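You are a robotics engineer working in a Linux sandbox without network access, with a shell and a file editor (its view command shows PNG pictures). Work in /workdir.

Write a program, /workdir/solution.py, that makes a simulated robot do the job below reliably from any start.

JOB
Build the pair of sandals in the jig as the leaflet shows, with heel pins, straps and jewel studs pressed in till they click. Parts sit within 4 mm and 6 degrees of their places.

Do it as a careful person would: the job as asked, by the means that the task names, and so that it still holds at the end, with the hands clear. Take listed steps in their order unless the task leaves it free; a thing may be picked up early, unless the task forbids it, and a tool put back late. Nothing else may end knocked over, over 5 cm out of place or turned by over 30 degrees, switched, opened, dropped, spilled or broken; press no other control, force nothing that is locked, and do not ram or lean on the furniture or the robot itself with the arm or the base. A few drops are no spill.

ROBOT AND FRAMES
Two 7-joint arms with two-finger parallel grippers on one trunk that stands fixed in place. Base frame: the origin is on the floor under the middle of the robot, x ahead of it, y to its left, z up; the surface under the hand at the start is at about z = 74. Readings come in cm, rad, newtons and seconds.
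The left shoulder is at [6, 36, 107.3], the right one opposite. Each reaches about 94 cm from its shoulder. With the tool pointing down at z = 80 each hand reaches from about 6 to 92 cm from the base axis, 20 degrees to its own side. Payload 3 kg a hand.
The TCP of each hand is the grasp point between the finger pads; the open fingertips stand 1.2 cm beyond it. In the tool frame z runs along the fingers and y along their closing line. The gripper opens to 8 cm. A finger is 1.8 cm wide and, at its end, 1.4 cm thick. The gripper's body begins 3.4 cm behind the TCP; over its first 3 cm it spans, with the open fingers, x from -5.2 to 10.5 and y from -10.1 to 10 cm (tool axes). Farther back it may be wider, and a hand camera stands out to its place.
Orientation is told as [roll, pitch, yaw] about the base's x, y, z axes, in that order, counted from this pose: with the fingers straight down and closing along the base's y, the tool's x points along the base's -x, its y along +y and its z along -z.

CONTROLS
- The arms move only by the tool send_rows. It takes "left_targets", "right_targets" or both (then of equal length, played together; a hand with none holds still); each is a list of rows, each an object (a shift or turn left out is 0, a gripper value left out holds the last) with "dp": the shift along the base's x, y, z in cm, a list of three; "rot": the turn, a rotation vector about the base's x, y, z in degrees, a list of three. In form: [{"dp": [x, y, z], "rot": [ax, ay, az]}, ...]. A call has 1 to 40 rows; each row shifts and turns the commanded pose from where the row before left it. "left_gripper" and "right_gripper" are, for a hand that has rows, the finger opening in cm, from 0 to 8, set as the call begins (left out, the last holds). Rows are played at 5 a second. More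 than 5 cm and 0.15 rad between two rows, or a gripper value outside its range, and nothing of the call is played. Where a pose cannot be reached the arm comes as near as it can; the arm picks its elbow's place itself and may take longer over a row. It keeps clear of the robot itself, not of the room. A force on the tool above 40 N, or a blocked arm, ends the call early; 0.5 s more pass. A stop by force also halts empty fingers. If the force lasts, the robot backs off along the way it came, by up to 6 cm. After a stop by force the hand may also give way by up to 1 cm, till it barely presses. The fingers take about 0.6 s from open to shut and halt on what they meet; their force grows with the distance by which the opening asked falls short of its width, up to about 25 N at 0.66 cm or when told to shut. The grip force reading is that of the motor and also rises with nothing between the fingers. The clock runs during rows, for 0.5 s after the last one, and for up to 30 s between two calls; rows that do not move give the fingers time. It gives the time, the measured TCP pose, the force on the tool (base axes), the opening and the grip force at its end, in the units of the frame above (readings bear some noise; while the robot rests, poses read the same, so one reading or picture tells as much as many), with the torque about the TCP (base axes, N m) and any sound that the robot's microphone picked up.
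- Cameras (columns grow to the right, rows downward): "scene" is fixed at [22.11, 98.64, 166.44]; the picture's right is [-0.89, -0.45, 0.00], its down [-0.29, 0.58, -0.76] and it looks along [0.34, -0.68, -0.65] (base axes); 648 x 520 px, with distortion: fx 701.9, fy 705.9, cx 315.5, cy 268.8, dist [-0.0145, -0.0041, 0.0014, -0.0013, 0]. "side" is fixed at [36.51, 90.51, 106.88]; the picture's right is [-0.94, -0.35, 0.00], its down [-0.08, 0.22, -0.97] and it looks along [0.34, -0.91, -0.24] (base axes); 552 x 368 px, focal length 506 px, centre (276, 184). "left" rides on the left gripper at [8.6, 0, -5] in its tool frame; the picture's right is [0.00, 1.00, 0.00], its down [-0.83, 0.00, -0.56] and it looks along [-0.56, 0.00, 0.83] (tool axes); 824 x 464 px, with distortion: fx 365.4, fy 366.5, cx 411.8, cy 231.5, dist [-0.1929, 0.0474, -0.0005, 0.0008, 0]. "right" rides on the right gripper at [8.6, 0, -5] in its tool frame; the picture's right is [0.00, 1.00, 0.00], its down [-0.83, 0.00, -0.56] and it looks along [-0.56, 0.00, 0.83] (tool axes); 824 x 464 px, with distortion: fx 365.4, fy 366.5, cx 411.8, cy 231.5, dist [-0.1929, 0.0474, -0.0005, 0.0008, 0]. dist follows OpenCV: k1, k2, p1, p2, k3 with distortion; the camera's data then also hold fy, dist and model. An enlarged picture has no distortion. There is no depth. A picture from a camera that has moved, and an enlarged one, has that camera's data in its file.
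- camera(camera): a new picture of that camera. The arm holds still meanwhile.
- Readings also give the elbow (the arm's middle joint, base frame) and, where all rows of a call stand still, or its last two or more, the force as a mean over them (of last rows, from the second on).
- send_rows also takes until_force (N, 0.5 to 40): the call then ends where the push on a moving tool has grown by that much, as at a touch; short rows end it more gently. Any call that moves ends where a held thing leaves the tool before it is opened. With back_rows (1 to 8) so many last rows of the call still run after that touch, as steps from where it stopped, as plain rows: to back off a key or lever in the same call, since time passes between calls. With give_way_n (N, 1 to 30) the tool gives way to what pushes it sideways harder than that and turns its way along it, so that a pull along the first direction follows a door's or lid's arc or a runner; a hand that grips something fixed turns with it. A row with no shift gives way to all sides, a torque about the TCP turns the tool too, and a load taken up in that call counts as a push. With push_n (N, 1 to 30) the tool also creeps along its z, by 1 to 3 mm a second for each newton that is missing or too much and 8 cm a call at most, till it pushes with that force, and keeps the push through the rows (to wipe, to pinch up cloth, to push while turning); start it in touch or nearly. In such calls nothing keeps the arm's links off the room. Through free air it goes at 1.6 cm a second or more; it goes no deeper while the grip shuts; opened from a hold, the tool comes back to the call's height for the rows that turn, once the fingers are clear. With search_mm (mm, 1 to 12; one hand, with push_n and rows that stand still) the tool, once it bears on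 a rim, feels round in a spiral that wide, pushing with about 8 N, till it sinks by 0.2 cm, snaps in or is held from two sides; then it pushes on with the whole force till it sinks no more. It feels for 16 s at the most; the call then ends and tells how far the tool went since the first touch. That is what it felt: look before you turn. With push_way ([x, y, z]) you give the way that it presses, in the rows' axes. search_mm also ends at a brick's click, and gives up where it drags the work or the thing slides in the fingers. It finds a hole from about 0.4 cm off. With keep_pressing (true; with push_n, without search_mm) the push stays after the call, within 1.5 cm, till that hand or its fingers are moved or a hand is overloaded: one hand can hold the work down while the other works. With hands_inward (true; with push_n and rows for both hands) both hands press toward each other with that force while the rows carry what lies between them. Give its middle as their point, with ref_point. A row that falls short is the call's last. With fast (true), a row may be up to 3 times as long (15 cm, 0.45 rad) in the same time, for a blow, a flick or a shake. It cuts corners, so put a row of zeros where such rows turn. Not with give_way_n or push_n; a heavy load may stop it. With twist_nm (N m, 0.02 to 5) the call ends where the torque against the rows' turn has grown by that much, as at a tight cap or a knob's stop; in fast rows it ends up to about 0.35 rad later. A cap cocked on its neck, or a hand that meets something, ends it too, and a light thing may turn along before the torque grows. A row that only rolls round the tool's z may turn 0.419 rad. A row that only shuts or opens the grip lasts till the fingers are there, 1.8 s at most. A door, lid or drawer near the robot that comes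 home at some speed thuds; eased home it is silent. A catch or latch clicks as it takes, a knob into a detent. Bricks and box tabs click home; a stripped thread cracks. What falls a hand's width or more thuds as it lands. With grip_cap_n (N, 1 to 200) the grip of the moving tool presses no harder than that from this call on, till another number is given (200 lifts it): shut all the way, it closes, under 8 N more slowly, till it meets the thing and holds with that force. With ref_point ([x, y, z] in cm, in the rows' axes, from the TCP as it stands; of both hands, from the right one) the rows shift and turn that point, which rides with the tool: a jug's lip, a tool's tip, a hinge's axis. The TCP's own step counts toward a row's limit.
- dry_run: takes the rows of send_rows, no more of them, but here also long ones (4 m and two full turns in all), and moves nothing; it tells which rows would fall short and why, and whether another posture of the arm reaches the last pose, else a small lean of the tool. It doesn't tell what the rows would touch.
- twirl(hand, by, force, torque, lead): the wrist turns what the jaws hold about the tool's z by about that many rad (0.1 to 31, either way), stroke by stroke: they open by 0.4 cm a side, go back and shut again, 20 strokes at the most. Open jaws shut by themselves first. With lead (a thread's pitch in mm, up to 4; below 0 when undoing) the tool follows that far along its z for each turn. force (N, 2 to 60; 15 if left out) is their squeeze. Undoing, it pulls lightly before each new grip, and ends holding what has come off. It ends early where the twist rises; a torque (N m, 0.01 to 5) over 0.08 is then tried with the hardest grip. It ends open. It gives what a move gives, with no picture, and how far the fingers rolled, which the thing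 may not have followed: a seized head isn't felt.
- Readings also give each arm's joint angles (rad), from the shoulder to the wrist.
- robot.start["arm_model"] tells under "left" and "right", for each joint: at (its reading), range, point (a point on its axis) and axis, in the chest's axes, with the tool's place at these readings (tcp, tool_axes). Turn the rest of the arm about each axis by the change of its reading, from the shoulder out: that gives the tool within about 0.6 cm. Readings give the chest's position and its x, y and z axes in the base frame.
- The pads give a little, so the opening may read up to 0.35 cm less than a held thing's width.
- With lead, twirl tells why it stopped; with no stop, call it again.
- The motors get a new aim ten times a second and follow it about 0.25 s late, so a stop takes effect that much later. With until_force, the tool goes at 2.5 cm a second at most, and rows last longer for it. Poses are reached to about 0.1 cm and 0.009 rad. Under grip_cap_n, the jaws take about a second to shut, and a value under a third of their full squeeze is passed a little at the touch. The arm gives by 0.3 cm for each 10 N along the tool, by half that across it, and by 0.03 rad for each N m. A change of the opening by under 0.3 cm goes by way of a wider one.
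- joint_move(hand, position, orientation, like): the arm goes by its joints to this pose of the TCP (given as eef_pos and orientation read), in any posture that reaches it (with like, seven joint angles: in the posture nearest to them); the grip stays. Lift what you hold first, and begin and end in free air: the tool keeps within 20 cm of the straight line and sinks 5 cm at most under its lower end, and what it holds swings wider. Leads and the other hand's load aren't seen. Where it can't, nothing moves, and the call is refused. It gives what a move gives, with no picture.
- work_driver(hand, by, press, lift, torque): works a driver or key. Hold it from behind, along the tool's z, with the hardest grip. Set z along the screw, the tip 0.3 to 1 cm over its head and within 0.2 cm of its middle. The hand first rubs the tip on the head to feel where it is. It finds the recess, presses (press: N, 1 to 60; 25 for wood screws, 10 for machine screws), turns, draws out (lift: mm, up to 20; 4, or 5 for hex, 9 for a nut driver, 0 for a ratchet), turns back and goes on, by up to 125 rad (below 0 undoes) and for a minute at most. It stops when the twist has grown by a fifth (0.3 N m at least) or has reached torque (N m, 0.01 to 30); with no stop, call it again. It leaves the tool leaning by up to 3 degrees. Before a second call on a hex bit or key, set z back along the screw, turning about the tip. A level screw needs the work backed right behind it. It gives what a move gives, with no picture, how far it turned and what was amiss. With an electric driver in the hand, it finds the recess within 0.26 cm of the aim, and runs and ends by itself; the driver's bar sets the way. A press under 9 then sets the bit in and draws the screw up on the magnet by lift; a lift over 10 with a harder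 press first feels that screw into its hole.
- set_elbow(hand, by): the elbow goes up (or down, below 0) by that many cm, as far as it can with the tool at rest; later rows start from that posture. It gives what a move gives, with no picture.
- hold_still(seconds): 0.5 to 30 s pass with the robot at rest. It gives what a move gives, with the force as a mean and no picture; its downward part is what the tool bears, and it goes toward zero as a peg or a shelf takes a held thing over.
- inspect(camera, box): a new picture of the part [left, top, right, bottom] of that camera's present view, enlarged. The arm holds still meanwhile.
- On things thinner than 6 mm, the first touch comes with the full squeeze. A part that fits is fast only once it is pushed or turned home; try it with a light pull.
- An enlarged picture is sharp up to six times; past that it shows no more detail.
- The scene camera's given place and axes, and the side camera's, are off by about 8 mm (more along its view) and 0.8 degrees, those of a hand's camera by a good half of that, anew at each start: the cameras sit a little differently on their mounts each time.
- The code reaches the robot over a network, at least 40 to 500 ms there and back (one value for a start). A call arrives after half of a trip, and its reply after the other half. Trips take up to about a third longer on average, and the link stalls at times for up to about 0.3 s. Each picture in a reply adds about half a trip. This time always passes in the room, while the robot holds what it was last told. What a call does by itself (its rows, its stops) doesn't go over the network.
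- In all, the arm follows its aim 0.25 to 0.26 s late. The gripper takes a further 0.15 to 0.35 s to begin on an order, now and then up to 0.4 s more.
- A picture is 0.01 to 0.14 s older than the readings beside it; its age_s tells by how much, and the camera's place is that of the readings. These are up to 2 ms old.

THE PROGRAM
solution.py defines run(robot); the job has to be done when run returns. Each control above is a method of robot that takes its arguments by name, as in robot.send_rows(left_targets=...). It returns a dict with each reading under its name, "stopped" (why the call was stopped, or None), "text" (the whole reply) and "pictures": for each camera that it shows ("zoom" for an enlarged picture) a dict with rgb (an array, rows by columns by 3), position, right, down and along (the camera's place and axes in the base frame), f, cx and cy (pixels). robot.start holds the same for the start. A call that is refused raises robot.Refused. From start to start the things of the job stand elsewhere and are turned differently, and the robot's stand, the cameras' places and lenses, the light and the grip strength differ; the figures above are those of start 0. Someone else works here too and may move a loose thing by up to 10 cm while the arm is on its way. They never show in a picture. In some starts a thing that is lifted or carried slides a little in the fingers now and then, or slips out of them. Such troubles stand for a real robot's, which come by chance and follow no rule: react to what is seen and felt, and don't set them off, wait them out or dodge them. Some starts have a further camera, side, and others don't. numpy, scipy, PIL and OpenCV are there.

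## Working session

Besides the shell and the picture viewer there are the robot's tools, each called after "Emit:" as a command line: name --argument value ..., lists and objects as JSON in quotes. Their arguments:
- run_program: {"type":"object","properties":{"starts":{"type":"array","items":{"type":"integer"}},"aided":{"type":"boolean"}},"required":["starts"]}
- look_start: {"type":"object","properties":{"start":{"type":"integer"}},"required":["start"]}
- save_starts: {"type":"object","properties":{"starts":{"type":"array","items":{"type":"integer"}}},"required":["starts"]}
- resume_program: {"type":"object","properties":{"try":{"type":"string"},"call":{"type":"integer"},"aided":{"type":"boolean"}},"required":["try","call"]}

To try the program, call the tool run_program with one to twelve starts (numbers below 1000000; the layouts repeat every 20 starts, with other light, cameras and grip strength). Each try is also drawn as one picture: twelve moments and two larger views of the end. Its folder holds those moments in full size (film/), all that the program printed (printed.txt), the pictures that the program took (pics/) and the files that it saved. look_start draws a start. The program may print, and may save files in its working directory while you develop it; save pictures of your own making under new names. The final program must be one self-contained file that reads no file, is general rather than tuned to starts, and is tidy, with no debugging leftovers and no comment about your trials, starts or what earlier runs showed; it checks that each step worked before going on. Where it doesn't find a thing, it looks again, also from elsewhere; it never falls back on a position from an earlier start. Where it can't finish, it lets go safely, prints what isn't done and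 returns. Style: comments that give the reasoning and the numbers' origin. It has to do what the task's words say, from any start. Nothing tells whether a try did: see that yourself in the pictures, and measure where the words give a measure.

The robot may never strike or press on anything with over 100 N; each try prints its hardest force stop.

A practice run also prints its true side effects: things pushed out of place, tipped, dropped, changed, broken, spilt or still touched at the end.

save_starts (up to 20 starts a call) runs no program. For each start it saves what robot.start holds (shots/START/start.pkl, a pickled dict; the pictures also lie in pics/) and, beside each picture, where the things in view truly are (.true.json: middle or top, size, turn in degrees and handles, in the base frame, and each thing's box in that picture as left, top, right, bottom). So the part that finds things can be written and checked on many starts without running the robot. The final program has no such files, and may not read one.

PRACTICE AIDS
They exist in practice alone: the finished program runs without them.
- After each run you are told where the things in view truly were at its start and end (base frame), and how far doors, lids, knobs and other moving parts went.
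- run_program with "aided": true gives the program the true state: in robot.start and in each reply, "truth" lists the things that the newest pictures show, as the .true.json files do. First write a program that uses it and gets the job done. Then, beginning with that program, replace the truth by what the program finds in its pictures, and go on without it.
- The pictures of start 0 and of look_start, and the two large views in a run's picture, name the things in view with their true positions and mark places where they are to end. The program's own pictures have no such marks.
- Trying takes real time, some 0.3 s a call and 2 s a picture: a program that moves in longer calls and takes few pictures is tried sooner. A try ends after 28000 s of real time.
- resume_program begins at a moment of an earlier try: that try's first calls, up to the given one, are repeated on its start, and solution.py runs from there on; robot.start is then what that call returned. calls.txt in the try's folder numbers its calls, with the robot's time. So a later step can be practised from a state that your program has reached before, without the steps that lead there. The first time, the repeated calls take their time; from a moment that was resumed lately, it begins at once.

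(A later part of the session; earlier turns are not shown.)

```bash
cd /workdir; ls; ls src src_bak3 tools; wc -l src/*.py; cat devcfg.json
```

```text
devcfg.json
pics
runs
shots
solution.py
src
src_bak1
src_bak2
src_bak3
start0
tools
view
src:
a_base.py
b_models.py
c_vision.py
d_search.py
e_arm.py
f_plan.py
g_cell.py
h_work.py
i_job.py

src_bak3:
a_base.py
b_models.py
c_vision.py
d_search.py
e_arm.py
f_plan.py
g_cell.py
h_work.py
i_job.py

tools:
ba.py
build.py
dev.py
e_prec.py
ed.py
grid.py
lg.sh
m_big.py
m_small.py
m_small2.py
mont.py
ov.py
sfit.py
t_a.py
t_cal.py
t_cast.py
t_clut.py
t_clut2.py
t_col.py
t_col2.py
t_dbg.py
t_det.py
t_ik.py
t_leaf.py
t_map.py
t_one.py
t_plan.py
t_prof.py
t_reach.py
t_sh.py
t_shove.py
t_show.py
t_why.py
truth.py
x_dev.py
x_survey.py
xlib.py
   200 src/a_base.py
   168 src/b_models.py
   349 src/c_vision.py
   424 src/d_search.py
   350 src/e_arm.py
   386 src/f_plan.py
   189 src/g_cell.py
   298 src/h_work.py
   237 src/i_job.py
  2601 total
{"setbacks":7,"verbose":1,"fits":1,"seconds":3600}
```

```bash
cd /workdir; cat src/f_plan.py
```

```text
# ---------------------------------------------------------------- ways to hold a part

def on_arch(x, height, y=0):
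    return np.array([x, y, arch_height(x) + height])


def plate_pinches(side, thickness, inset):
    middle = thickness / 2
    return [(on_arch(1.7, middle), Y, 5.57 - 2 * inset, 0), (on_arch(0.2, middle), Y, 5.54 - 2 * inset, 0.5),
            (on_arch(6.2, middle, 0.52 * side), turn(Z, 4 * side) @ Y, 5.4 - 2 * inset, 1.5)] + [
        (on_arch(x, middle, y * side), Z, thickness, 2) for x, y in ((-2.1, 0), (13.8, 3.1), (13.8, -3.1))]


def strap_pinches(name):
    arch, band = ARCH[name], BAND[name]
    shoulders = [((0, side * (y - 0.1), z), X, band, 1.2) for y, z in (arch[:4] + arch[1:] - [0, 0.15]) / 2 for side in (1, -1)]
    legs = [((band / 2 - 0.5, side * (arch[1, 0] - 0.15), arch[1, 1]), Y, 0.3, 2) for side in (1, -1)]
    return [((0, 0, arch[1, 1]), Y, 2 * arch[1, 0], 0), ((0, 0, arch[-1, 1] - 0.13), X, band, 0.5),
            ((band / 2 - 0.5, 0, arch[-1, 1] - 0.13), Z, 0.25, 1.5)] + shoulders + legs


def rim_pinches(outline, z, cost):
    """Across a roundish outline at any heading; friction holds it best where the two contacts lie most nearly opposite."""
    pinches = []
    for axis in (turn(Z, heading) @ X for heading in (0, 22, 45, 68, 90, 112, 135, 158)):
        extent = outline @ axis[:2]
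        a, b = (outline[np.abs(extent - end) < 0.02].mean(axis=0) for end in (extent.min(), extent.max()))
        pinches.append(((*(a + b) / 2, z), axis, np.ptp(extent), cost + angle(b - a, axis[:2]) / 15))
    return pinches


def peg_pinches(z, cost):
    """Across both pegs, or on one of them from any side."""
    return [((0, 0, z), X, 3.0, cost)] + [((x, 0, z + 0.1), turn(Z, side * heading) @ Y, 0.6, cost + 1.5)
                                          for x, side in ((-1.2, 1), (1.2, -1)) for heading in (-50, -25, 0, 25, 50)]


# Pairs of faces or edges that lie opposite each other: the point between them, the closing line, the
# width, and a cost that is higher where the hold is less sure.
PINCHES = {
    "heel tip": rim_pinches(heel_outline(1, 1), 0.36, 0.4) + peg_pinches(1.25, 0) + [((0, 1.15, 0.3), Z, 0.6, 2)],
    "heel": rim_pinches(heel_outline(1.18, 1.42), 3.3, 0) + peg_pinches(3.9, 1) + [
        ((0, 0, 0.9), Y, 4.0, 2), ((0, 1.2, 1.7), Z, 3.4, 2)],
    "left sole": plate_pinches(1, 0.6, 0), "right sole": plate_pinches(-1, 0.6, 0),
    "left footbed": plate_pinches(1, 0.5, 0.05), "right footbed": plate_pinches(-1, 0.5, 0.05),
    "shank": [(on_arch(x, 0.08), Y, 1.5, cost) for x, cost in ((1.8, 0), (0, 0.3), (-1.3, 0.8), (3.3, 0.8), (4.9, 1), (7.2, 1.2))] + [
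        (on_arch(x, 0.08, y), axis, 0.16, 1.2) for x, axis in ((-0.8, Z), (4.9, turn(Y, 32) @ Z), (7.2, turn(Y, 32) @ Z))
        for y in (-0.2, 0.2)],
    "pin": [((0, 0, 0.16), Y, 3.38, 0), ((0, 0, -1.9), Y, 0.5, 0.8), ((0, 0, -3.2), Y, 0.5, 1.2), ((1.2, 0, 0.21), Z, 0.42, 1.2)],
    "tall strap": strap_pinches("tall strap"), "low strap": strap_pinches("low strap"),
    "stud": [((0, 0, 0.3), Y, 2.0, 0), ((0, 0, -0.35), Y, 0.44, 1.5), ((0, 0, 0.22), Z, 1.61, 2)],
}
# Where the hand can't be set square to any pinch, it may be skewed by 13 or 26 degrees, which rubber pads still hold.
SKEWS = [turn(turn(Y, way) @ X, degrees) for degrees, ways in ((13, 4), (26, 8)) for way in np.arange(ways) * 360 / ways]
# Where on the pad a pinch may lie (tool x, z), with its cost: the grooves cross at z = 0.38, the pad ends at 1.25.
PAD_SPOTS = ((0, 0.38, 0), (0, 0.75, 0.1), (0, 0.95, 0.25), (0, 1.1, 0.55), (0.5, 0.9, 0.7), (-0.5, 0.9, 0.7))
# Left between a pad and the part on the way in: a few times the error of the part's measured place, or less where
# there is no room. The hand comes in along its fingers for the last few cm.
GAP, TIGHT, RUN_IN = 0.5, 0.22, 2.5

Hold = collections.namedtuple("Hold", "cost arm number grip width opening tool joints square")
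Plan = collections.namedtuple("Plan", "cost pick put meeting")


def inside(solids, points, margin):
    """Which points lie in one of these convex solids, or within a margin of it."""
    hit = np.zeros(points.shape[:-1], bool)
    for solid in solids:
        corners = solid.reshape(-1, 3)
        near = np.ones_like(hit)
        for values, low, high in zip(np.moveaxis(points, -1, 0), corners.min(axis=0), corners.max(axis=0)):
            near &= (values > low - margin) & (values < high + margin)
        if near.any():
            planes = ConvexHull(corners).equations
            hit[near] |= (points[near] @ planes[:, :3].T + planes[:, 3]).max(axis=1) < margin
    return hit


def clashes(points, widths):
    """For a part's points in many tool frames: whether it is in the way of the hand, shut on it or coming in open."""
    beyond = np.where([False, True, False], np.abs(points) - widths[:, None, None] / 2, points)
    which, near = np.nonzero((np.abs(beyond[..., 0]) < 1.3) & (beyond[..., 1] > 0) & (beyond[..., 2] < 1.5))
    beyond, gaps = beyond[which, near], np.minimum(GAP, 4 - widths[which, None] / 2)
    hit = inside([PAD, BACKING, SHAFT], beyond - 0.1 * Y, 0)
    hit |= inside([PAD, BACKING, SHAFT], beyond - gaps * Y + np.multiply.outer([0, 1, RUN_IN], Z)[:, None], 0.15).any(axis=0)
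    return inside(BODY, points, 0.25).any(axis=1) | (np.bincount(which[hit], minlength=len(points)) > 0)


class Grips:
    """All the ways to hold one kind of part: each pinch from every side from which the hand gets at it.

    A skewed grip may turn the part square to the pads as they close, so each is kept with that outcome too.
    """

    def __init__(self, name, skewed=False):
        self.shape, found = SHAPES[name], []
        sample = np.float32(self.shape.points[::1 + len(self.shape.points) // 600])
        leverage = max(1, self.shape.radius / 4)        # a long part's weight wrings it out of the pads' tips
        for point, axis, width, cost in PINCHES[name]:
            first = -Z if abs(axis[2]) < 0.5 else unit(np.cross(axis, Y))
            flips = (1, -1) if self.shape.symmetry == 1 or point[1] or axis[2] else (1,)       # else a spin does the same
            turns = np.repeat(np.arange(0, 360, 10 if skewed else 9), len(flips))
            sides = np.array([pose(point, turn(axis, degrees) @ np.c_[np.cross(flip * axis, first), flip * axis, first])
                              for degrees, flip in zip(turns, itertools.cycle(flips))])
            for skew, (x, z, extra) in itertools.product(SKEWS if skewed else [np.eye(3)], PAD_SPOTS[2 * skewed:]):
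                squares, tools = sides @ pose((-x, 0, -z)), sides @ pose(rotation=skew) @ pose((-x, 0, -z))
                points, widths = placed(np.float32(np.linalg.inv(tools)), sample), np.full(len(tools), width)
                if skewed:      # the pads meet whatever of the part stands out farthest between them
                    between = (np.abs(points[..., 0]) < 0.88) & (np.abs(points[..., 1]) < width / 2 + 0.9) & (np.abs(points[..., 2] - 0.38) < 0.87)
                    low, high = (way * np.where(between, way * points[..., 1], 0).max(axis=1) for way in (-1, 1))
                    widths, middles = np.maximum(high - low, width), (low + high)[:, None] / 2
                    points[..., 1] -= middles
                    tools[:, :3, 3] += middles * tools[:, :3, 1]
                costs = cost + extra * leverage + 0.15 * (turns % 90 > 0) + angle(skew[1], Y) / 15
                found += itertools.compress(zip(tools, widths, costs, squares), ~clashes(points, widths) & (widths < 7.5))
        self.tools, self.widths, self.costs, self.squares = (np.array(column) for column in zip(*found))

    def only(self, load):
        """Just the grip that a hand really has on its load."""
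        other = copy.copy(self)
        other.tools = other.squares = inverse(load.at)[None]
        other.widths, other.costs = np.array([load.width]), np.zeros(1)
        return other

    def holds(self, at, ground, arms, lifts=(0,), among=None, upright=1.0):
        """For each arm and grip, the cheapest way to have the hand on a part in this pose.

        The part may be held up to a lift above that pose. A leaning hand costs more, by the factor
        upright, and so does a tight spot.
        """
        if self.shape.symmetry == ROUND:       # so that one of the spins has the closing line level
            at = at @ pose(rotation=turn(Z, np.degrees(np.arctan2(at[2, 1], at[2, 0])) * (abs(at[2, 2]) < 0.999)))
        among = np.arange(len(self.tools)) if among is None else among
        parts = np.array([at @ spin for spin in spins(self.shape, 30 if abs(at[2, 2]) > 0.95 else 15)])
        tools, numbers = (parts[:, None] @ self.tools[among]).reshape(-1, 4, 4), np.tile(among, len(parts))
        lean, roll = angle(tools[:, :3, 2], -Z), np.abs(90 - angle(tools[:, :3, 1], Z))
        costs = upright * ((lean / 45) ** 2 + (roll / 25) ** 2)
        room = np.where((lean < 70) & (roll < 50) & np.any([arm.may_reach(tools) for arm in arms], axis=0), np.inf, -np.inf)
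        for gap, back in ((TIGHT, 0), (0, 0), (TIGHT, RUN_IN / 2), (TIGHT, RUN_IN)):
            left = room >= -max(lifts)
            tools, numbers, costs = tools[left], numbers[left], costs[left]
            room = np.minimum(room[left], headroom(ground, tools @ pose(-back * Z), self.widths[numbers] + 2 * gap))
        lift = np.r_[lifts, 0][np.searchsorted(lifts, -room)]
        tools, numbers, costs, lift = (column[room >= -max(lifts)] for column in (tools, numbers, costs, lift))
        tools[:, 2, 3] += lift
        wide = np.minimum(self.widths[numbers] + 2 * GAP, 8)
        tight = np.minimum(finger_room(ground, tools, wide, 0.2), finger_room(ground, tools @ pose(-1.5 * Z), wide, 0.2)) < -0.01
        openings = np.where(tight, self.widths[numbers] + 2 * TIGHT, wide)
        costs += 0.8 * tight + 0.5 * (lift - lifts[0]) / max(*lifts, 0.1)
        for margin, cost in ((0.35, 0.8), (0.7, 0.4), (1.2, 0.2)):
            costs += cost * (headroom(ground, tools, openings, margin) < -0.01)
        result = {}
        for arm in arms if len(tools) else []:
            joints, strain = arm.solve(tools, ground)
            total = costs + strain
            for i in np.argsort(-total):
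                if np.isfinite(total[i]):
                    n = numbers[i]
                    result[arm, n] = Hold(total[i], arm, n, self.tools[n], self.widths[n], openings[i], tools[i], joints[i],
                                          self.squares[n])
        return result

    def cheapest(self, holds, arm, most):
        """An arm's cheapest holds; of grips that differ only in the spot on the pad, two are enough."""
        kept = []
        for hold in sorted((h for h in holds.values() if h.arm is arm), key=lambda h: h.cost + self.costs[h.number]):
            alike = [k for k in kept if np.allclose(k.grip[:3, :3], hold.grip[:3, :3]) and np.abs(k.grip - hold.grip).max() < 0.8]
            kept += [hold] * (len(alike) < 2)
            if len(kept) == most:
                break
        return kept

    def plans(self, picks, puts):
        """Plans in which one hand does it all; the less its wrist has to turn, the better."""
        return [Plan(self.costs[pick.number] + pick.cost + put.cost + 0.1 * abs(pick.joints[6] - put.joints[6])
                     + 0.05 * abs(pick.joints[6] - pick.arm.read("joint angles")[6]), pick, put, None)
                for key, pick in picks.items() for put in [puts.get(key)] if put]

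    def handovers(self, picks, puts, giver, taker, ground):
        """Plans in which one hand picks the part up and the other takes it over in the air."""
        takes = [(put, spin @ put.grip) for put in self.cheapest(puts, taker, 24) for spin in spins(self.shape, 45)]
        pairs = [(self.costs[pick.number] + pick.cost + self.costs[put.number] + put.cost
                  + (1 + pick.grip[:3, 2] @ grip[:3, 2]) / 2, pick, put._replace(grip=grip))
                 for pick in self.cheapest(picks, giver, 60) for put, grip in takes]
        plans = []
        for cost, pick, put in sorted(pairs, key=lambda pair: pair[0]):
            if len(plans) < 8 and hands_fit(pick, put):
                strain, meeting = best_meeting(pick, put, ground)
                plans += [Plan(cost + strain, pick, put, meeting)] * bool(np.isfinite(strain))
        return plans


grips_of = functools.lru_cache(None)(Grips)


def hands_fit(one, other):
    """Whether two hands can be on one part at once, open and come away."""
    relative = inverse(one.grip) @ other.grip
    if one.grip[:3, 2] @ other.grip[:3, 2] > 0.2 or inside(BODY, apply(relative, BODY_POINTS), 1.5).any():
        return False
    finger = np.r_[PAD_POINTS, SHAFT_POINTS]
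    for own, others in ((0, GAP), (0, 0), (GAP, 0)):
        fingers = apply(relative, np.vstack([(finger + (other.width / 2 + others) * Y) * [1, side, 1] for side in (1, -1)]))
        solids = finger_solids(one.width + 2 * own)
        for away in (np.zeros(3), 1.5 * (Z if own else -relative[:3, 2])):
            if inside(solids, fingers + away, 0.25).any() or inside(BODY, fingers + away, 0.8).any():
                return False
    return not inside(solids, apply(relative, BODY_POINTS), 0.8).any()


def best_meeting(one, other, ground):
    """The part's pose, low over the free strip before the jig, that strains the two arms least."""
    turns = Rotation.random(700, random_state=0).as_matrix()
    meetings = np.array([pose((-7, 0, height), rotation) for rotation in turns for height in (13, 19)])
    strain = 0.03 * meetings[:, 2, 3]
    for hold in (one, other):       # each hand comes from its own side, and not from below
        along = (meetings @ hold.grip)[:, :3, 2]
        fine = (along[:, 2] < 0.25) & (along[:, 1] * SIDE[hold.arm.hand] < 0.2) & (along[:, 0] > -0.4)
        meetings, strain = meetings[fine], strain[fine]
    for hold in (one, other) * (len(meetings) > 0):
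        tools = meetings @ hold.grip
        strain = strain + hold.arm.solve(tools, ground)[1] + 0.5 * (1 + tools[:, 2, 2])
        strain[np.minimum(headroom(ground, tools, 8, 1.5), headroom(ground, tools @ pose(-10 * Z), 8, 1.5)) < 1] = np.inf
    return min(zip(strain, meetings), key=lambda found: found[0], default=(np.inf, None))


# ---------------------------------------------------------------- where the parts belong

Step = collections.namedtuple("Step", "name support offset entry guide lifts")
# The leaflet's order. offset: the part's place on its support. entry: how far above it the two first touch.
# guide: how much deeper it has to go to be surely in its holes. lifts: from how high it may be let go, where the
# fingers can't go all the way.
STEPS = [
    Step("heel tip", None, (0, 0, 0), 0.3, 0.2, (0, 0.1, 0.18)),
    Step("heel", "heel tip", (0, 0, 0.6), 1.2, 0.9, (0,)),
    Step("{} sole", "heel", (0, 0, 3.4), 1.03, 0.7, (0, 0.2)),
    Step("shank", "{} sole", (0, 0, 0.4), 0.63, 0.3, (0.2, 0.3, 0.4, 0.5)),
    Step("{} footbed", "{} sole", (0, 0, 0.6), 0.45, 0.25, (0, 0.1, 0.2)),
    Step("pin", "{} footbed", (0, 0, 0.5), 4.73, 0.7, (0, 0.5, 1, 2, 2.8)),
    Step("tall strap", "{} footbed", (SLOTS["tall strap"][0], 0, -3.5), 0.92, 0.4, (0, 0.2)),
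    Step("low strap", "{} footbed", (SLOTS["low strap"][0], 0, -3.5), 0.92, 0.4, (0, 0.2)),
    Step("stud", "tall strap", (0, 0, 4.6), 0.58, 0.2, (0, 0.1)),
]
SNAPS = ("pin", "tall strap", "low strap", "stud")


class Seat:
    """The place of one part in one sandal, and the part that has been put there."""

    def __init__(self, step, side, seats):
        self.name, self.side, self.step, self.part = step.name.format(side), side, step, None
        self.earlier, self.usual = list(seats), None
        self.jig = pose()       # how the nest looks shifted from close by
        self.support = next((s for s in seats if s.side == side and s.name == str(step.support).format(side)), None)
        self.nominal = (self.support.nominal if self.support else pose((0, NEST * SIDE[side], JIG_TOP))) @ pose(step.offset)

    def __str__(self):
        return f"{self.name} of the {self.side} sandal"

    def pose(self):
        """Level and at its own height, but shifted and turned with its support as that really lies."""
        if not self.support:
            return self.jig @ self.nominal
        x, y, _ = apply(self.support.part.at, self.step.offset)
        heading = twin(self.support.part.shape, self.support.part.at, self.nominal)[:, 0]
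        if self.name.endswith("sole"):         # the toe goes between the jig's stops, 13 cm ahead
            heading = (13, self.nominal[1, 3] - y)
        return pose((x, y, self.nominal[2, 3]), turn(Z, np.degrees(np.arctan2(heading[1], heading[0]))))

    def usual_holds(self, bare, arms):
        """The best few holds with which it will be filled, once the parts before it are in place."""
        if self.usual is None:
            grips, ground = grips_of(self.name), bare.bearing([Part(seat.name, seat.nominal) for seat in self.earlier])
            holds = grips.holds(self.nominal, ground, arms, self.step.lifts, upright=3)
            self.usual = {(arm, hold.number): hold for arm in arms for hold in grips.cheapest(holds, arm, 40)}
        return self.usual

    def is_next(self):
        return not self.part and (not self.support or self.support.part)

    def error(self, part):
        """How far a part's corners lie beside this seat at the most, and how far above it."""
        moved = apply(part.at, part.shape.hull) - apply(twin(part.shape, self.pose(), part.at), part.shape.hull)
        return np.linalg.norm(moved[:, :2], axis=1).max(), moved[:, 2].max()

    def takes(self, part):
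        """Whether a part stands in this seat's holes, if not all the way down."""
        beside, above = self.error(part)
        return part.name == self.name and beside < 0.35 + 0.12 * above and above < self.step.entry + 0.1


# ---------------------------------------------------------------- laying a part aside

# Bare table before the racks, for the left hand; those on the other side and before the jig come last.
STRIP = [(x, y) for ys in ((17, 24, 31, 38, 45, 10), (-17, -10, -24, 3, -4, -31)) for x in (-9, -13) for y in ys]
BARE_TABLE, TABLE_EDGE = Ground([]), -20
SPARE = 3       # cm kept free round a part that is laid there, for the fingers that will fetch it


def table_stances(part):
    """How a part may be laid down, with a cost: as nearly upright as it will rest, or as it lies now."""
    resting = STANCES[part.name][0 if stable(part.shape, -Z) else 1:]
    best = max(resting, key=lambda stance: stance[2, 2])
    same = max(resting, key=lambda stance: max((spin[:3, :3] @ stance[2]) @ part.at[2, :3] for spin in spins(part.shape)))
    return [(0, best)] + [(3, same)] * (same is not best)


def lying(shape, stance, heading, x, y):
    """The pose of a part that rests on the table in a stance, with its middle over a spot."""
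    rotation = turn(Z, heading) @ stance
    middle = rotation @ shape.centre
    return pose((x - middle[0], y - middle[1], -(shape.hull @ rotation[2]).min()), rotation)


def table_spots(part, ground, hand):
    """For each stance and heading, a pose on the bare table on a hand's side, with its cost."""
    for (extra, stance), heading in itertools.product(table_stances(part), range(-150, 181, 30)):
        for number, (x, y) in enumerate(STRIP):
            at = lying(part.shape, stance, heading, x, y * SIDE[hand])
            points = apply(at, part.shape.points)
            if points[:, 0].min() > TABLE_EDGE + 2 and ground.at(points, SPARE).max() == 0:
                yield extra + 0.02 * number, at
                break


# ---------------------------------------------------------------- dragging a part out of a corner

Drag = collections.namedtuple("Drag", "cost arm start travel opening")
# The shut fingers or one of the open ones: the opening, and the middle of the tip that is set on the part.
DRAGGERS = ((0, (0, 0, FINGERTIP)), (8, (0, 4.5, FINGERTIP)))


def touches_on_top(part, ground, arm, opening, fingertip):
    """Poses, drawn at random, in which a fingertip rests on a part and the hand on nothing else, with their costs.

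    The less the hand leans, the more room it has, and the lower and nearer to its middle it meets the part, the better.
    """
    random, count, points = np.random.default_rng(0), 200000, part.points()
    tools = np.tile(np.eye(4), (count, 1, 1))
    tools[:, :3, :3] = Rotation.from_euler("ZYZ", random.random((count, 3)) * (360, 62, 360), degrees=True).as_matrix() @ TOOL_DOWN
    tools[:, :3, 3] = points[random.integers(len(points), size=count)] + Z - tools[:, :3, :3] @ fingertip
    tools = tools[arm.may_reach(tools)][:20000]
    tools = tools[room_under(ground, tools, BODY_POINTS, 0.1) > 0][:3000]
    alone, middle = BARE_TABLE.bearing([part]), apply(part.at, part.shape.middle)
    tools[:, 2, 3] -= finger_room(alone, tools, opening, -0.1)
    fingers = placed(tools, np.vstack([(PAD_POINTS + opening / 2 * Y) * [1, side, 1] for side in (1, -1)]))
    gaps = fingers[..., 2] - alone.at(fingers, -0.3)        # 0.3 cm inside the part's rim, where the pad won't slip off
    contacts = fingers[np.arange(len(tools)), gaps.argmin(axis=1)]
    costs = (angle(tools[:, :3, 2], -Z) / 45) ** 2 + 0.5 * np.linalg.norm((contacts - middle)[:, :2], axis=1)
    costs += contacts[:, 2] - points[:, 2].min() + 0.7 * (headroom(ground, tools, opening, 0.6) < 0.1)
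    fine = (gaps.min(axis=1) < 0.12) & (headroom(ground, tools, opening, 0.1) > 0.2)
    return tools[fine], costs[fine] + arm.solve(tools[fine], ground)[1]


def ease_of_picking(part, at, ground, arms):
    """What it would cost to pick a part up from about this pose; the more ways there are, the better."""
    for grips in (grips_of(part.name, False), grips_of(part.name, True)):
        costs = [hold.cost + grips.costs[hold.number] for hold in grips.holds(at, ground, arms).values()]
        if costs:
            return np.median(sorted(costs)[:9]) + 4 / len(costs)
    return 20 + np.linalg.norm(at[:2, 3] - (STRIP[1][0], STRIP[1][1] * np.sign(at[1, 3])))      # at least nearer to the free strip


def drags(part, ground, arms):
    """Ways to drag a part along what it lies on to a better place, best first."""
    found, points = [], part.points()
    for arm, (opening, fingertip) in itertools.product(arms, DRAGGERS):
        starts, start_costs = touches_on_top(part, ground, arm, opening, fingertip)
        best = np.argsort(start_costs)[:min(np.isfinite(start_costs).sum(), 150)]
        for way in ring(circle(0, 0, 1, 18), 0):
            tools, costs = starts[best], start_costs[best]
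            for distance in range(1, 11):
                moved = points + distance * way
                if (ground.at(moved, 0.1) > moved[:, 2] + 0.15).any() or moved[:, 0].min() < TABLE_EDGE + 4:
                    break
                free = headroom(ground, pose(distance * way) @ tools, opening, 0.1) > 0.1
                tools, costs = tools[free], costs[free]
                if distance in (3, 6, 10) and len(tools):
                    total = costs + arm.solve(pose(distance * way) @ tools, ground)[1] + 0.08 * distance
                    found.append(Drag(total.min(), arm, tools[total.argmin()], distance * way, opening))
    onward = functools.lru_cache(None)(lambda *travel: ease_of_picking(part, shifted(part.at, travel), ground, arms))
    rated = [drag._replace(cost=drag.cost + onward(*drag.travel)) for drag in found
             if np.isfinite(drag.cost) and onward(*drag.travel) < onward(0, 0, 0) - 0.5]
    return sorted(rated, key=lambda drag: drag.cost)
```

```bash
cd /workdir; cat src/a_base.py src/b_models.py
```

```text
import collections
import copy
import functools
import itertools

import cv2
import numpy as np
from scipy import ndimage
from scipy.spatial import ConvexHull, cKDTree
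from scipy.spatial.transform import Rotation

X, Y, Z = np.eye(3)
HANDS = ("left", "right")
SIDE = {"left": 1, "right": -1}
OTHER = {"left": "right", "right": "left"}
ROUND = 360     # the symmetry of a turned part


# ---------------------------------------------------------------- poses (4 x 4, cm)

def turn(axis, degrees):
    """Rotation matrix about an axis."""
    return Rotation.from_rotvec(unit(axis) * np.radians(degrees)).as_matrix()


def pose(position=(0, 0, 0), rotation=np.eye(3)):
    result = np.eye(4)
    result[:3, :3], result[:3, 3] = rotation, position
    return result


def inverse(a):
    return pose(-a[:3, :3].T @ a[:3, 3], a[:3, :3].T)


def apply(a, points):
    return np.asarray(points) @ a[:3, :3].T + a[:3, 3]


def shifted(a, by):
    return pose(a[:3, 3] + by, a[:3, :3])


def twisted(a, twist, about):
    """The pose shifted by twist[:3] and turned by the rotation vector twist[3:] about a point."""
    rotation = Rotation.from_rotvec(twist[3:]).as_matrix()
    return pose(about + twist[:3] - rotation @ about, rotation) @ a


def unit(v):
    v = np.asarray(v, float)
    return v / np.maximum(np.linalg.norm(v, axis=-1, keepdims=True), 1e-12)


def dots(a, b):
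    return np.einsum("...i,...i", a, b)


def turn_between(a, b):
    """Rotation vector (rad, outer axes) that takes pose a's axes to pose b's."""
    return Rotation.from_matrix(b[:3, :3] @ a[:3, :3].T).as_rotvec()


def angle(a, b):
    """Degrees between two directions."""
    return np.degrees(np.arccos(np.clip(dots(unit(a), unit(b)), -1, 1)))


def align(a, b):
    """The smallest rotation that takes direction a to direction b."""
    axis = np.cross(a, b)
    if np.linalg.norm(axis) < 1e-9:
        axis = np.cross(a, X if abs(unit(a)[0]) < 0.9 else Y)
    return turn(axis, angle(a, b))


def blend(a, b, share):
    """The pose that lies this share of the straight way from a to b."""
    rotation = Rotation.from_rotvec(turn_between(a, b) * share).as_matrix()
    return pose(a[:3, 3] + (b[:3, 3] - a[:3, 3]) * share, rotation @ a[:3, :3])


# ---------------------------------------------------------------- shapes
# A solid is a stack of rings, an array (rings, corners, 3), closed at both ends.

def ring(outline, z):
    return np.c_[outline, np.full(len(outline), z)]


def circle(x, y, radius, corners=14):
    a = np.arange(corners) * 2 * np.pi / corners
    return np.c_[x + radius * np.cos(a), y + radius * np.sin(a)]


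def rectangle(x0, x1, y0, y1):
    return np.array([[x0, y0], [x1, y0], [x1, y1], [x0, y1]], float)


def box(x0, x1, y0, y1, z0, z1):
    return np.array([ring(rectangle(x0, x1, y0, y1), z) for z in (z0, z1)])


def lathe(x, y, profile, corners=14):
    """A round solid from (radius, z) pairs."""
    return np.array([ring(circle(x, y, r, corners), z) for r, z in profile])


def slab(stations, thickness):
    """A bent plate from rows of x, right edge's y, left edge's y and the underside's z."""
    return np.array([[[x, y0, z], [x, y1, z], [x, y1, z + thickness], [x, y0, z + thickness]]
                     for x, y0, y1, z in stations])


def mirrored(solids):
    return [s * [1, -1, 1] for s in solids]


def triangles_of(solid):
    """Corner numbers of a solid's triangles, wound so that their normals point outward."""
    count, k = solid.shape[:2]
    faces = [(0, j + 1, j) for j in range(1, k - 1)]
    faces += [tuple((count - 1) * k + np.array([0, j, j + 1])) for j in range(1, k - 1)]
    for i, j in itertools.product(range(count - 1), range(k)):
        a, b = i * k + j, i * k + (j + 1) % k
        faces += [(a, b, b + k), (a, b + k, a + k)]
    faces = np.array(faces)
    volume = np.linalg.det(solid.reshape(-1, 3)[faces]).sum()
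    return faces if volume > 0 else faces[:, ::-1]


def mesh(solids):
    return np.concatenate([s.reshape(-1, 3)[triangles_of(s)] for s in solids])


def scatter(triangles, spacing):
    """Points spread over triangles by a low-discrepancy sequence, and the triangle that each lies on."""
    a, b, c = triangles.transpose(1, 0, 2)
    areas = np.cumsum(np.linalg.norm(np.cross(b - a, c - a), axis=1) / 2)
    which = np.searchsorted(areas, np.arange(spacing ** 2 / 2, areas[-1], spacing ** 2))
    uv = np.outer(np.arange(len(which)), [0.754878, 0.569840]) % 1
    uv = np.where(uv.sum(axis=1, keepdims=True) > 1, 1 - uv, uv)
    return a[which] + (b - a)[which] * uv[:, :1] + (c - a)[which] * uv[:, 1:], which


class Shape:
    """A rigid thing: triangles, sample points along its edges, and sample points on its skin.

    marks are closed lines drawn on a face (rims of holes and slots), each with that face's normal.
    colours names one colour for each solid. symmetry counts the turns about z that look alike.
    """

    def __init__(self, solids, marks=(), colours=(), step=0.2, symmetry=1, polished=False):
        self.solids, self.colours, self.symmetry, self.polished = solids, colours, symmetry, polished
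        self.paint = tuple(sorted(set(colours)))
        corners, faces, owner = [], [], []
        for number, solid in enumerate(solids):
            own = triangles_of(solid)
            faces += list(own + len(corners))
            owner += [number] * len(own)
            corners += list(solid.reshape(-1, 3))
        self.triangles = np.array(corners)[np.array(faces)]
        a, b, c = self.triangles.transpose(1, 0, 2)
        normals = unit(np.cross(b - a, c - a))
        self.centre = (np.min(corners, axis=0) + np.max(corners, axis=0)) / 2
        self.radius = np.linalg.norm(corners - self.centre, axis=1).max()
        self.hull = np.array(corners)[ConvexHull(corners).vertices]

        sides = {}
        for face, normal in zip(faces, normals):
            for i in range(3):
                sides.setdefault(tuple(sorted((face[i], face[i - 1]))), []).append(normal)
        edges = [(*ends, *n) for ends, n in sides.items() if n[0] @ n[1] < 0.9995]
        for line, normal in marks:
            first, k = len(corners), len(line)
            edges += [(first + i, first + (i + 1) % k, normal, normal) for i in range(k)]
            corners += list(line)
        self.corners = np.array(corners)
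        ends = np.array([e[:2] for e in edges])
        lengths = np.linalg.norm(np.diff(self.corners[ends], axis=1)[:, 0], axis=1)
        counts = np.maximum(1, np.round(lengths / step)).astype(int)
        which = np.repeat(np.arange(len(edges)), counts)
        self.ends, self.share = ends[which], np.concatenate([(np.arange(n) + 0.5) / n for n in counts])
        start, run = self.corners[self.ends[:, 0]], np.diff(self.corners[self.ends], axis=1)[:, 0]
        self.edge = start + run * self.share[:, None]
        self.tangent = unit(run)
        self.length = (lengths / counts)[which]
        self.normal1, self.normal2 = (np.array([e[i] for e in edges], float)[which] for i in (2, 3))
        agree = dots(self.normal1, self.normal2)
        self.mark = agree > 0.9999
        self.sharp = (agree < 0.55) | self.mark             # a crease of over 57 degrees, or a mark

        self.skin, which = scatter(self.triangles, 1.5 * step)
        self.skin_normal, self.skin_solid = normals[which], np.array(owner)[which]
        self.middle = self.skin.mean(axis=0)
        self.points = np.vstack([self.skin, self.edge[self.sharp][::2], self.hull])

    def cloud(self):
        """Points close enough together to leave no gap in a map of 0.1 cm cells."""
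        return np.vstack([scatter(self.triangles, 0.1)[0], self.edge, self.hull])


# ---------------------------------------------------------------- colours
# Mean and spread of log(red / green), log(green / blue) and log brightness, sampled from pictures
# of the kit after scaling each picture so that the wood has the mean given here.

COLOURS = {
    "green": ((-0.26, 0.19, 4.6), (0.04, 0.03, 0.3)),
    "jig": ((-0.115, 0.13, 4.75), (0.03, 0.025, 0.25)),
    "wood": ((0.21, 0.42, 4.7), (0.04, 0.055, 0.35)),
    "black": ((0.06, 0.07, 3.8), (0.05, 0.045, 0.27)),
    "beige": ((0.16, 0.23, 5.05), (0.028, 0.035, 0.2)),
    "grey": ((0.055, 0.11, 4.78), (0.05, 0.055, 0.33)),
    "brown": ((0.37, 0.31, 4.15), (0.06, 0.05, 0.3)),
    "blue": ((-0.48, -0.42, 4.45), (0.18, 0.18, 0.35)),
    "gold": ((0.05, 0.65, 4.15), (0.15, 0.16, 0.4)),
}


# ---------------------------------------------------------------- the kit
# All sizes were measured in enlarged pictures of the kit, to about 0.02 cm. Each part's frame has x
# toward the toe and z up, and its origin on the face that it sits on: on the pin's axis for the
# heel stack, between the tabs for a strap.

def pegs(z, height):
    return [lathe(x, 0, [(0.3, z), (0.3, z + height - 0.37), (0.09, z + height)], 10) for x in (-1.2, 1.2)]


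def holes(z, radius=0.34):
    """The rims of the pin's hole and the pegs' holes, on the underside and at this height."""
    return [(ring(circle(x, 0, r), height), normal) for x, r in ((0, 0.29), (-1.2, radius), (1.2, radius))
            for height, normal in ((z, Z), (0, -Z))]


def heel_outline(length, width):
    half = np.array([[-2.3, 0.29], [-2.16, 0.87], [-1.64, 1.42], [-0.88, 1.73], [0, 1.8], [0.88, 1.73], [1.7, 1.36]])
    return np.r_[half * [1, -1], half[::-1]] * [length, width]


# The left sole: x, inner edge, outer edge, underside. The footbed is 0.05 cm narrower on each side.
SOLE = np.array([
    [-2.8, -0.58, 0.58, 0], [-2.5, -1.3, 1.3, 0], [-1.8, -2.09, 2.09, 0], [-0.6, -2.7, 2.7, 0],
    [1.0, -2.77, 2.77, 0], [2.4, -2.79, 2.8, 0], [3.6, -2.6, 2.85, -0.28], [6.2, -1.92, 3.09, -1.93],
    [9.0, -2.84, 3.56, -3.68], [10.5, -3.5, 3.76, -4], [12.0, -3.9, 3.9, -4], [13.85, -3.89, 3.89, -4],
    [15.95, -3.59, 3.59, -4], [17.75, -3.3, 2.45, -4], [19.0, -3.06, 1.0, -4], [19.65, -2.76, -0.15, -4],
    [19.8, -2.36, -0.85, -4]])
SLOTS = {"tall strap": (11.9, 3.15), "low strap": (15.9, 2.8)}
# Half of each strap's outer face as (y, z), from the foot of a leg to the crown.
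ARCH = {"tall strap": np.array([[3.28, 0], [3.47, 1.5], [3.06, 2.9], [2.2, 4.06], [1.04, 4.6]]),
        "low strap": np.array([[2.93, 0], [3.08, 0.92], [2.73, 1.84], [1.93, 2.58], [0.93, 2.88]])}
BAND = {"tall strap": 2.4, "low strap": 1.8}


def arch_height(x):
    return np.interp(x, SOLE[:, 0], SOLE[:, 3])


def plate(side, thickness, inset, marks, colour):
    stations = SOLE + [0, inset, -inset, 0]
    if side < 0:
        stations = stations[:, [0, 2, 1, 3]] * [1, -1, -1, 1]
    slots = [(ring(rectangle(x - 0.75, x + 0.75, s * y - 0.19, s * y + 0.19), thickness - 4), Z)
             for x, y in SLOTS.values() for s in (1, -1)]
    return Shape([slab(stations, thickness)], marks + slots, [colour], step=0.3)


def sole(side):
    x = np.array([-2.15, 2.4, 3.6, 6.2, 8.55])
    groove = np.c_[x, np.full(5, -0.9), arch_height(x) + 0.6]
    return plate(side, 0.6, 0, [(np.r_[groove, groove[::-1] * [1, -1, 1]], Z)] + holes(0.4), "black")


def strap(name):
    outer = np.r_[ARCH[name], ARCH[name][::-1] * [-1, 1]]
    n = unit(np.diff(outer, axis=0))[:, ::-1] * [-1, 1]
    inner = outer + 0.25 * np.r_[n[:1], (n[1:] + n[:-1]) / (1 + dots(n[1:], n[:-1]))[:, None], n[-1:]]
    w, y = BAND[name] / 2, SLOTS[name][1]
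    band = np.array([[[-w, *a], [w, *a], [w, *b], [-w, *b]] for a, b in zip(outer, inner)])
    tab = np.array([ring(rectangle(-a, a, y - b, y + b), z)
                    for a, b, z in ((0.55, 0.04, -0.92), (0.69, 0.125, -0.62), (0.69, 0.125, 0))])
    marks = [(ring(circle(0, 0, 0.27), 4.6), Z)] if name == "tall strap" else []
    return Shape([band, tab] + mirrored([tab]), marks, ["grey", "black", "black"], symmetry=2)


SHAPES = {
    "heel tip": Shape([np.array([ring(heel_outline(1, 1), z) for z in (0, 0.6)])] + pegs(0.6, 1.2),
                      holes(0.6)[:2], ["black"] * 3, step=0.15),
    "heel": Shape([np.array([ring(heel_outline(1, 1), 0), ring(heel_outline(1.055, 1.09), 1.7),
                             ring(heel_outline(1.18, 1.42), 3.4)])] + pegs(3.4, 1.03),
                  [hole for i, hole in enumerate(holes(3.4)) if i not in (2, 4)], ["grey", "black", "black"]),
    "left sole": sole(1),
    "right sole": sole(-1),
    "shank": Shape([slab([(x, -0.75, 0.75, arch_height(x)) for x in (-1.95, 2.4, 3.6, 6.2, 8.35)], 0.16)],
                   holes(0.16, 0.35), ["grey"], polished=True),
    "left footbed": plate(1, 0.5, 0.05, holes(0.5), "beige"),
    "right footbed": plate(-1, 0.5, 0.05, holes(0.5), "beige"),
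    "pin": Shape([lathe(0, 0, [(1.7, 0), (1.66, 0.32), (1.46, 0.42)], 20),
                  lathe(0, 0, [(0.04, -4.73), (0.25, -4.3), (0.25, 0)], 10)],
                 colours=["brown", "grey"], step=0.15, symmetry=ROUND),
    "tall strap": strap("tall strap"),
    "low strap": strap("low strap"),
    "stud": Shape([lathe(0, 0, [(0.99, 0), (1.0, 0.52), (0.88, 0.64)], 20),
                   lathe(0, 0, [(0.8, 0.64), (0.47, 1.03)], 10),
                   lathe(0, 0, [(0.15, -0.58), (0.22, -0.4), (0.22, 0)], 8)],
                  colours=["gold", "blue", "gold"], step=0.12, symmetry=ROUND),
}
KIT = [name for name in SHAPES for _ in range(1 if name.split()[0] in HANDS else 2)]


# ---------------------------------------------------------------- the bench
# The jig and the two racks that are fixed beside it. The origin is on the table, midway between the
# two heel nests; x runs toward the toes.

JIG_TOP = 0.8
NEST = 5.0      # y of the left nest


def bench_solids():
    top = JIG_TOP
    rails = [box(-2.72, -2.39, NEST - 0.98, NEST + 0.98, top, top + 0.3),
             box(1.83, 2.16, NEST - 1.18, NEST + 1.18, top, top + 0.3)]
    rails += [box(-0.75, 0.75, y - 0.16, y + 0.16, top, top + 0.3) for y in (NEST - 2.06, NEST + 2.06)]
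    stops = [lathe(x, y, [(0.3, top), (0.3, top + 0.62), (0.12, top + 0.88)], 8)
             for x, y in ((13, 9.3), (13, 0.7), (20.2, 3.5))]
    bolts = [lathe(x, 9.2, [(0.45, top), (0.45, top + 0.18)], 6) for x in (-2.6, 20)]
    boards = [box(-2.8, 19.97, 11.5, 37.8, 0, 0.4), box(20.03, 22.4, 11.5, 34.5, 0, 0.4),
              box(22.44, 31.68, 1.2, 34.5, 0, 0.4)]
    rests = [box(-2.4, 1.8, 12.5, 37.1, 0.4, 5), box(13.2, 17.2, 12.5, 31.5, 0.4, 1), box(7.2, 8.2, 34.6, 37, 0.4, 2.4)]
    holders = [box(20.4, 22, 32.8, 34.4, 0.4, 2), box(23.1, 25.7, 22.8, 30.8, 0.4, 1.6),
               box(28.5, 31.1, 22.8, 30.8, 0.4, 1.6), box(26.2, 28.2, 17.4, 19.4, 0.4, 5.4)]
    return [solids + mirrored(solids) for solids in (rails + stops + bolts, boards, rests, holders)]


STEEL, BOARDS, RESTS, HOLDERS = bench_solids()
JIG, WOOD = [box(-3.55, 20.95, -10.16, 10.16, 0, JIG_TOP)], BOARDS + RESTS + HOLDERS
BENCH = Shape(JIG + STEEL + WOOD, colours=["wood"], step=0.4)
# The jig's lettering and the holders' tops with their holes: edges there aren't a part's.
MARKINGS = [ring(rectangle(12, 14, side * 2.2, side * 7.8), JIG_TOP) for side in (1, -1)] + [solid[1] for solid in HOLDERS]


def leaflet(y0, y1):
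    """A leaflet on its stand: 29 cm high, leaning back by 30 degrees."""
    return np.array([ring(rectangle(x, 52, y0, y1), z) for x, z in ((31.5, 0), (48.2, 29))])


# What stands round the racks and has to be left alone: the wall, the leaflets, the holders and the wooden sole
# of another kit on the left, and a heap of cloth on the right.
CLUTTER = [box(51.5, 56, -110, 90, 0, 60), leaflet(49, 90), leaflet(-110, -69),
           box(1.6, 8.9, 42.8, 46.5, 0, 3), box(1.1, 9.5, 43.2, 46, 0, 4.45), box(0.9, 9.7, 49.1, 52.9, 0, 6.2),
           box(15, 24, 46.8, 72, 0, 2),
           box(11, 22, -51, -46.3, 0, 4.5), box(8, 34, -85, -51, 0, 12)]


# ---------------------------------------------------------------- the hand (tool frame)

TOOL_DOWN = np.diag([-1.0, 1, -1])
CAMERA = pose((8.6, 0, -5), np.c_[Y, unit([-0.8265, 0, -0.5629]), unit([-0.5629, 0, 0.8265])])
FINGERTIP = 1.25


def finger_solids(opening):
    """Each finger as its pad, the plate behind the pad, and the slanting shaft."""
    profile = ((0.88, -0.5), (0.88, 0.98), (0.55, FINGERTIP))
    pad, backing = (np.array([ring(rectangle(-w, w, a, b), z) for w, z in profile]) for a, b in ((0, 0.9), (0.9, 1.4)))
    shaft = np.array([ring(rectangle(-w, w, a, b), z) for w, a, b, z in (
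        (1.1, 1.1, 2.6, -3.4), (1.1, 1.71, 2.55, -2.4), (0.88, 0.82, 1.51, -0.5))])
    one = [s + [0, opening / 2, 0] for s in (pad, backing, shaft)]
    return one + mirrored(one)
```

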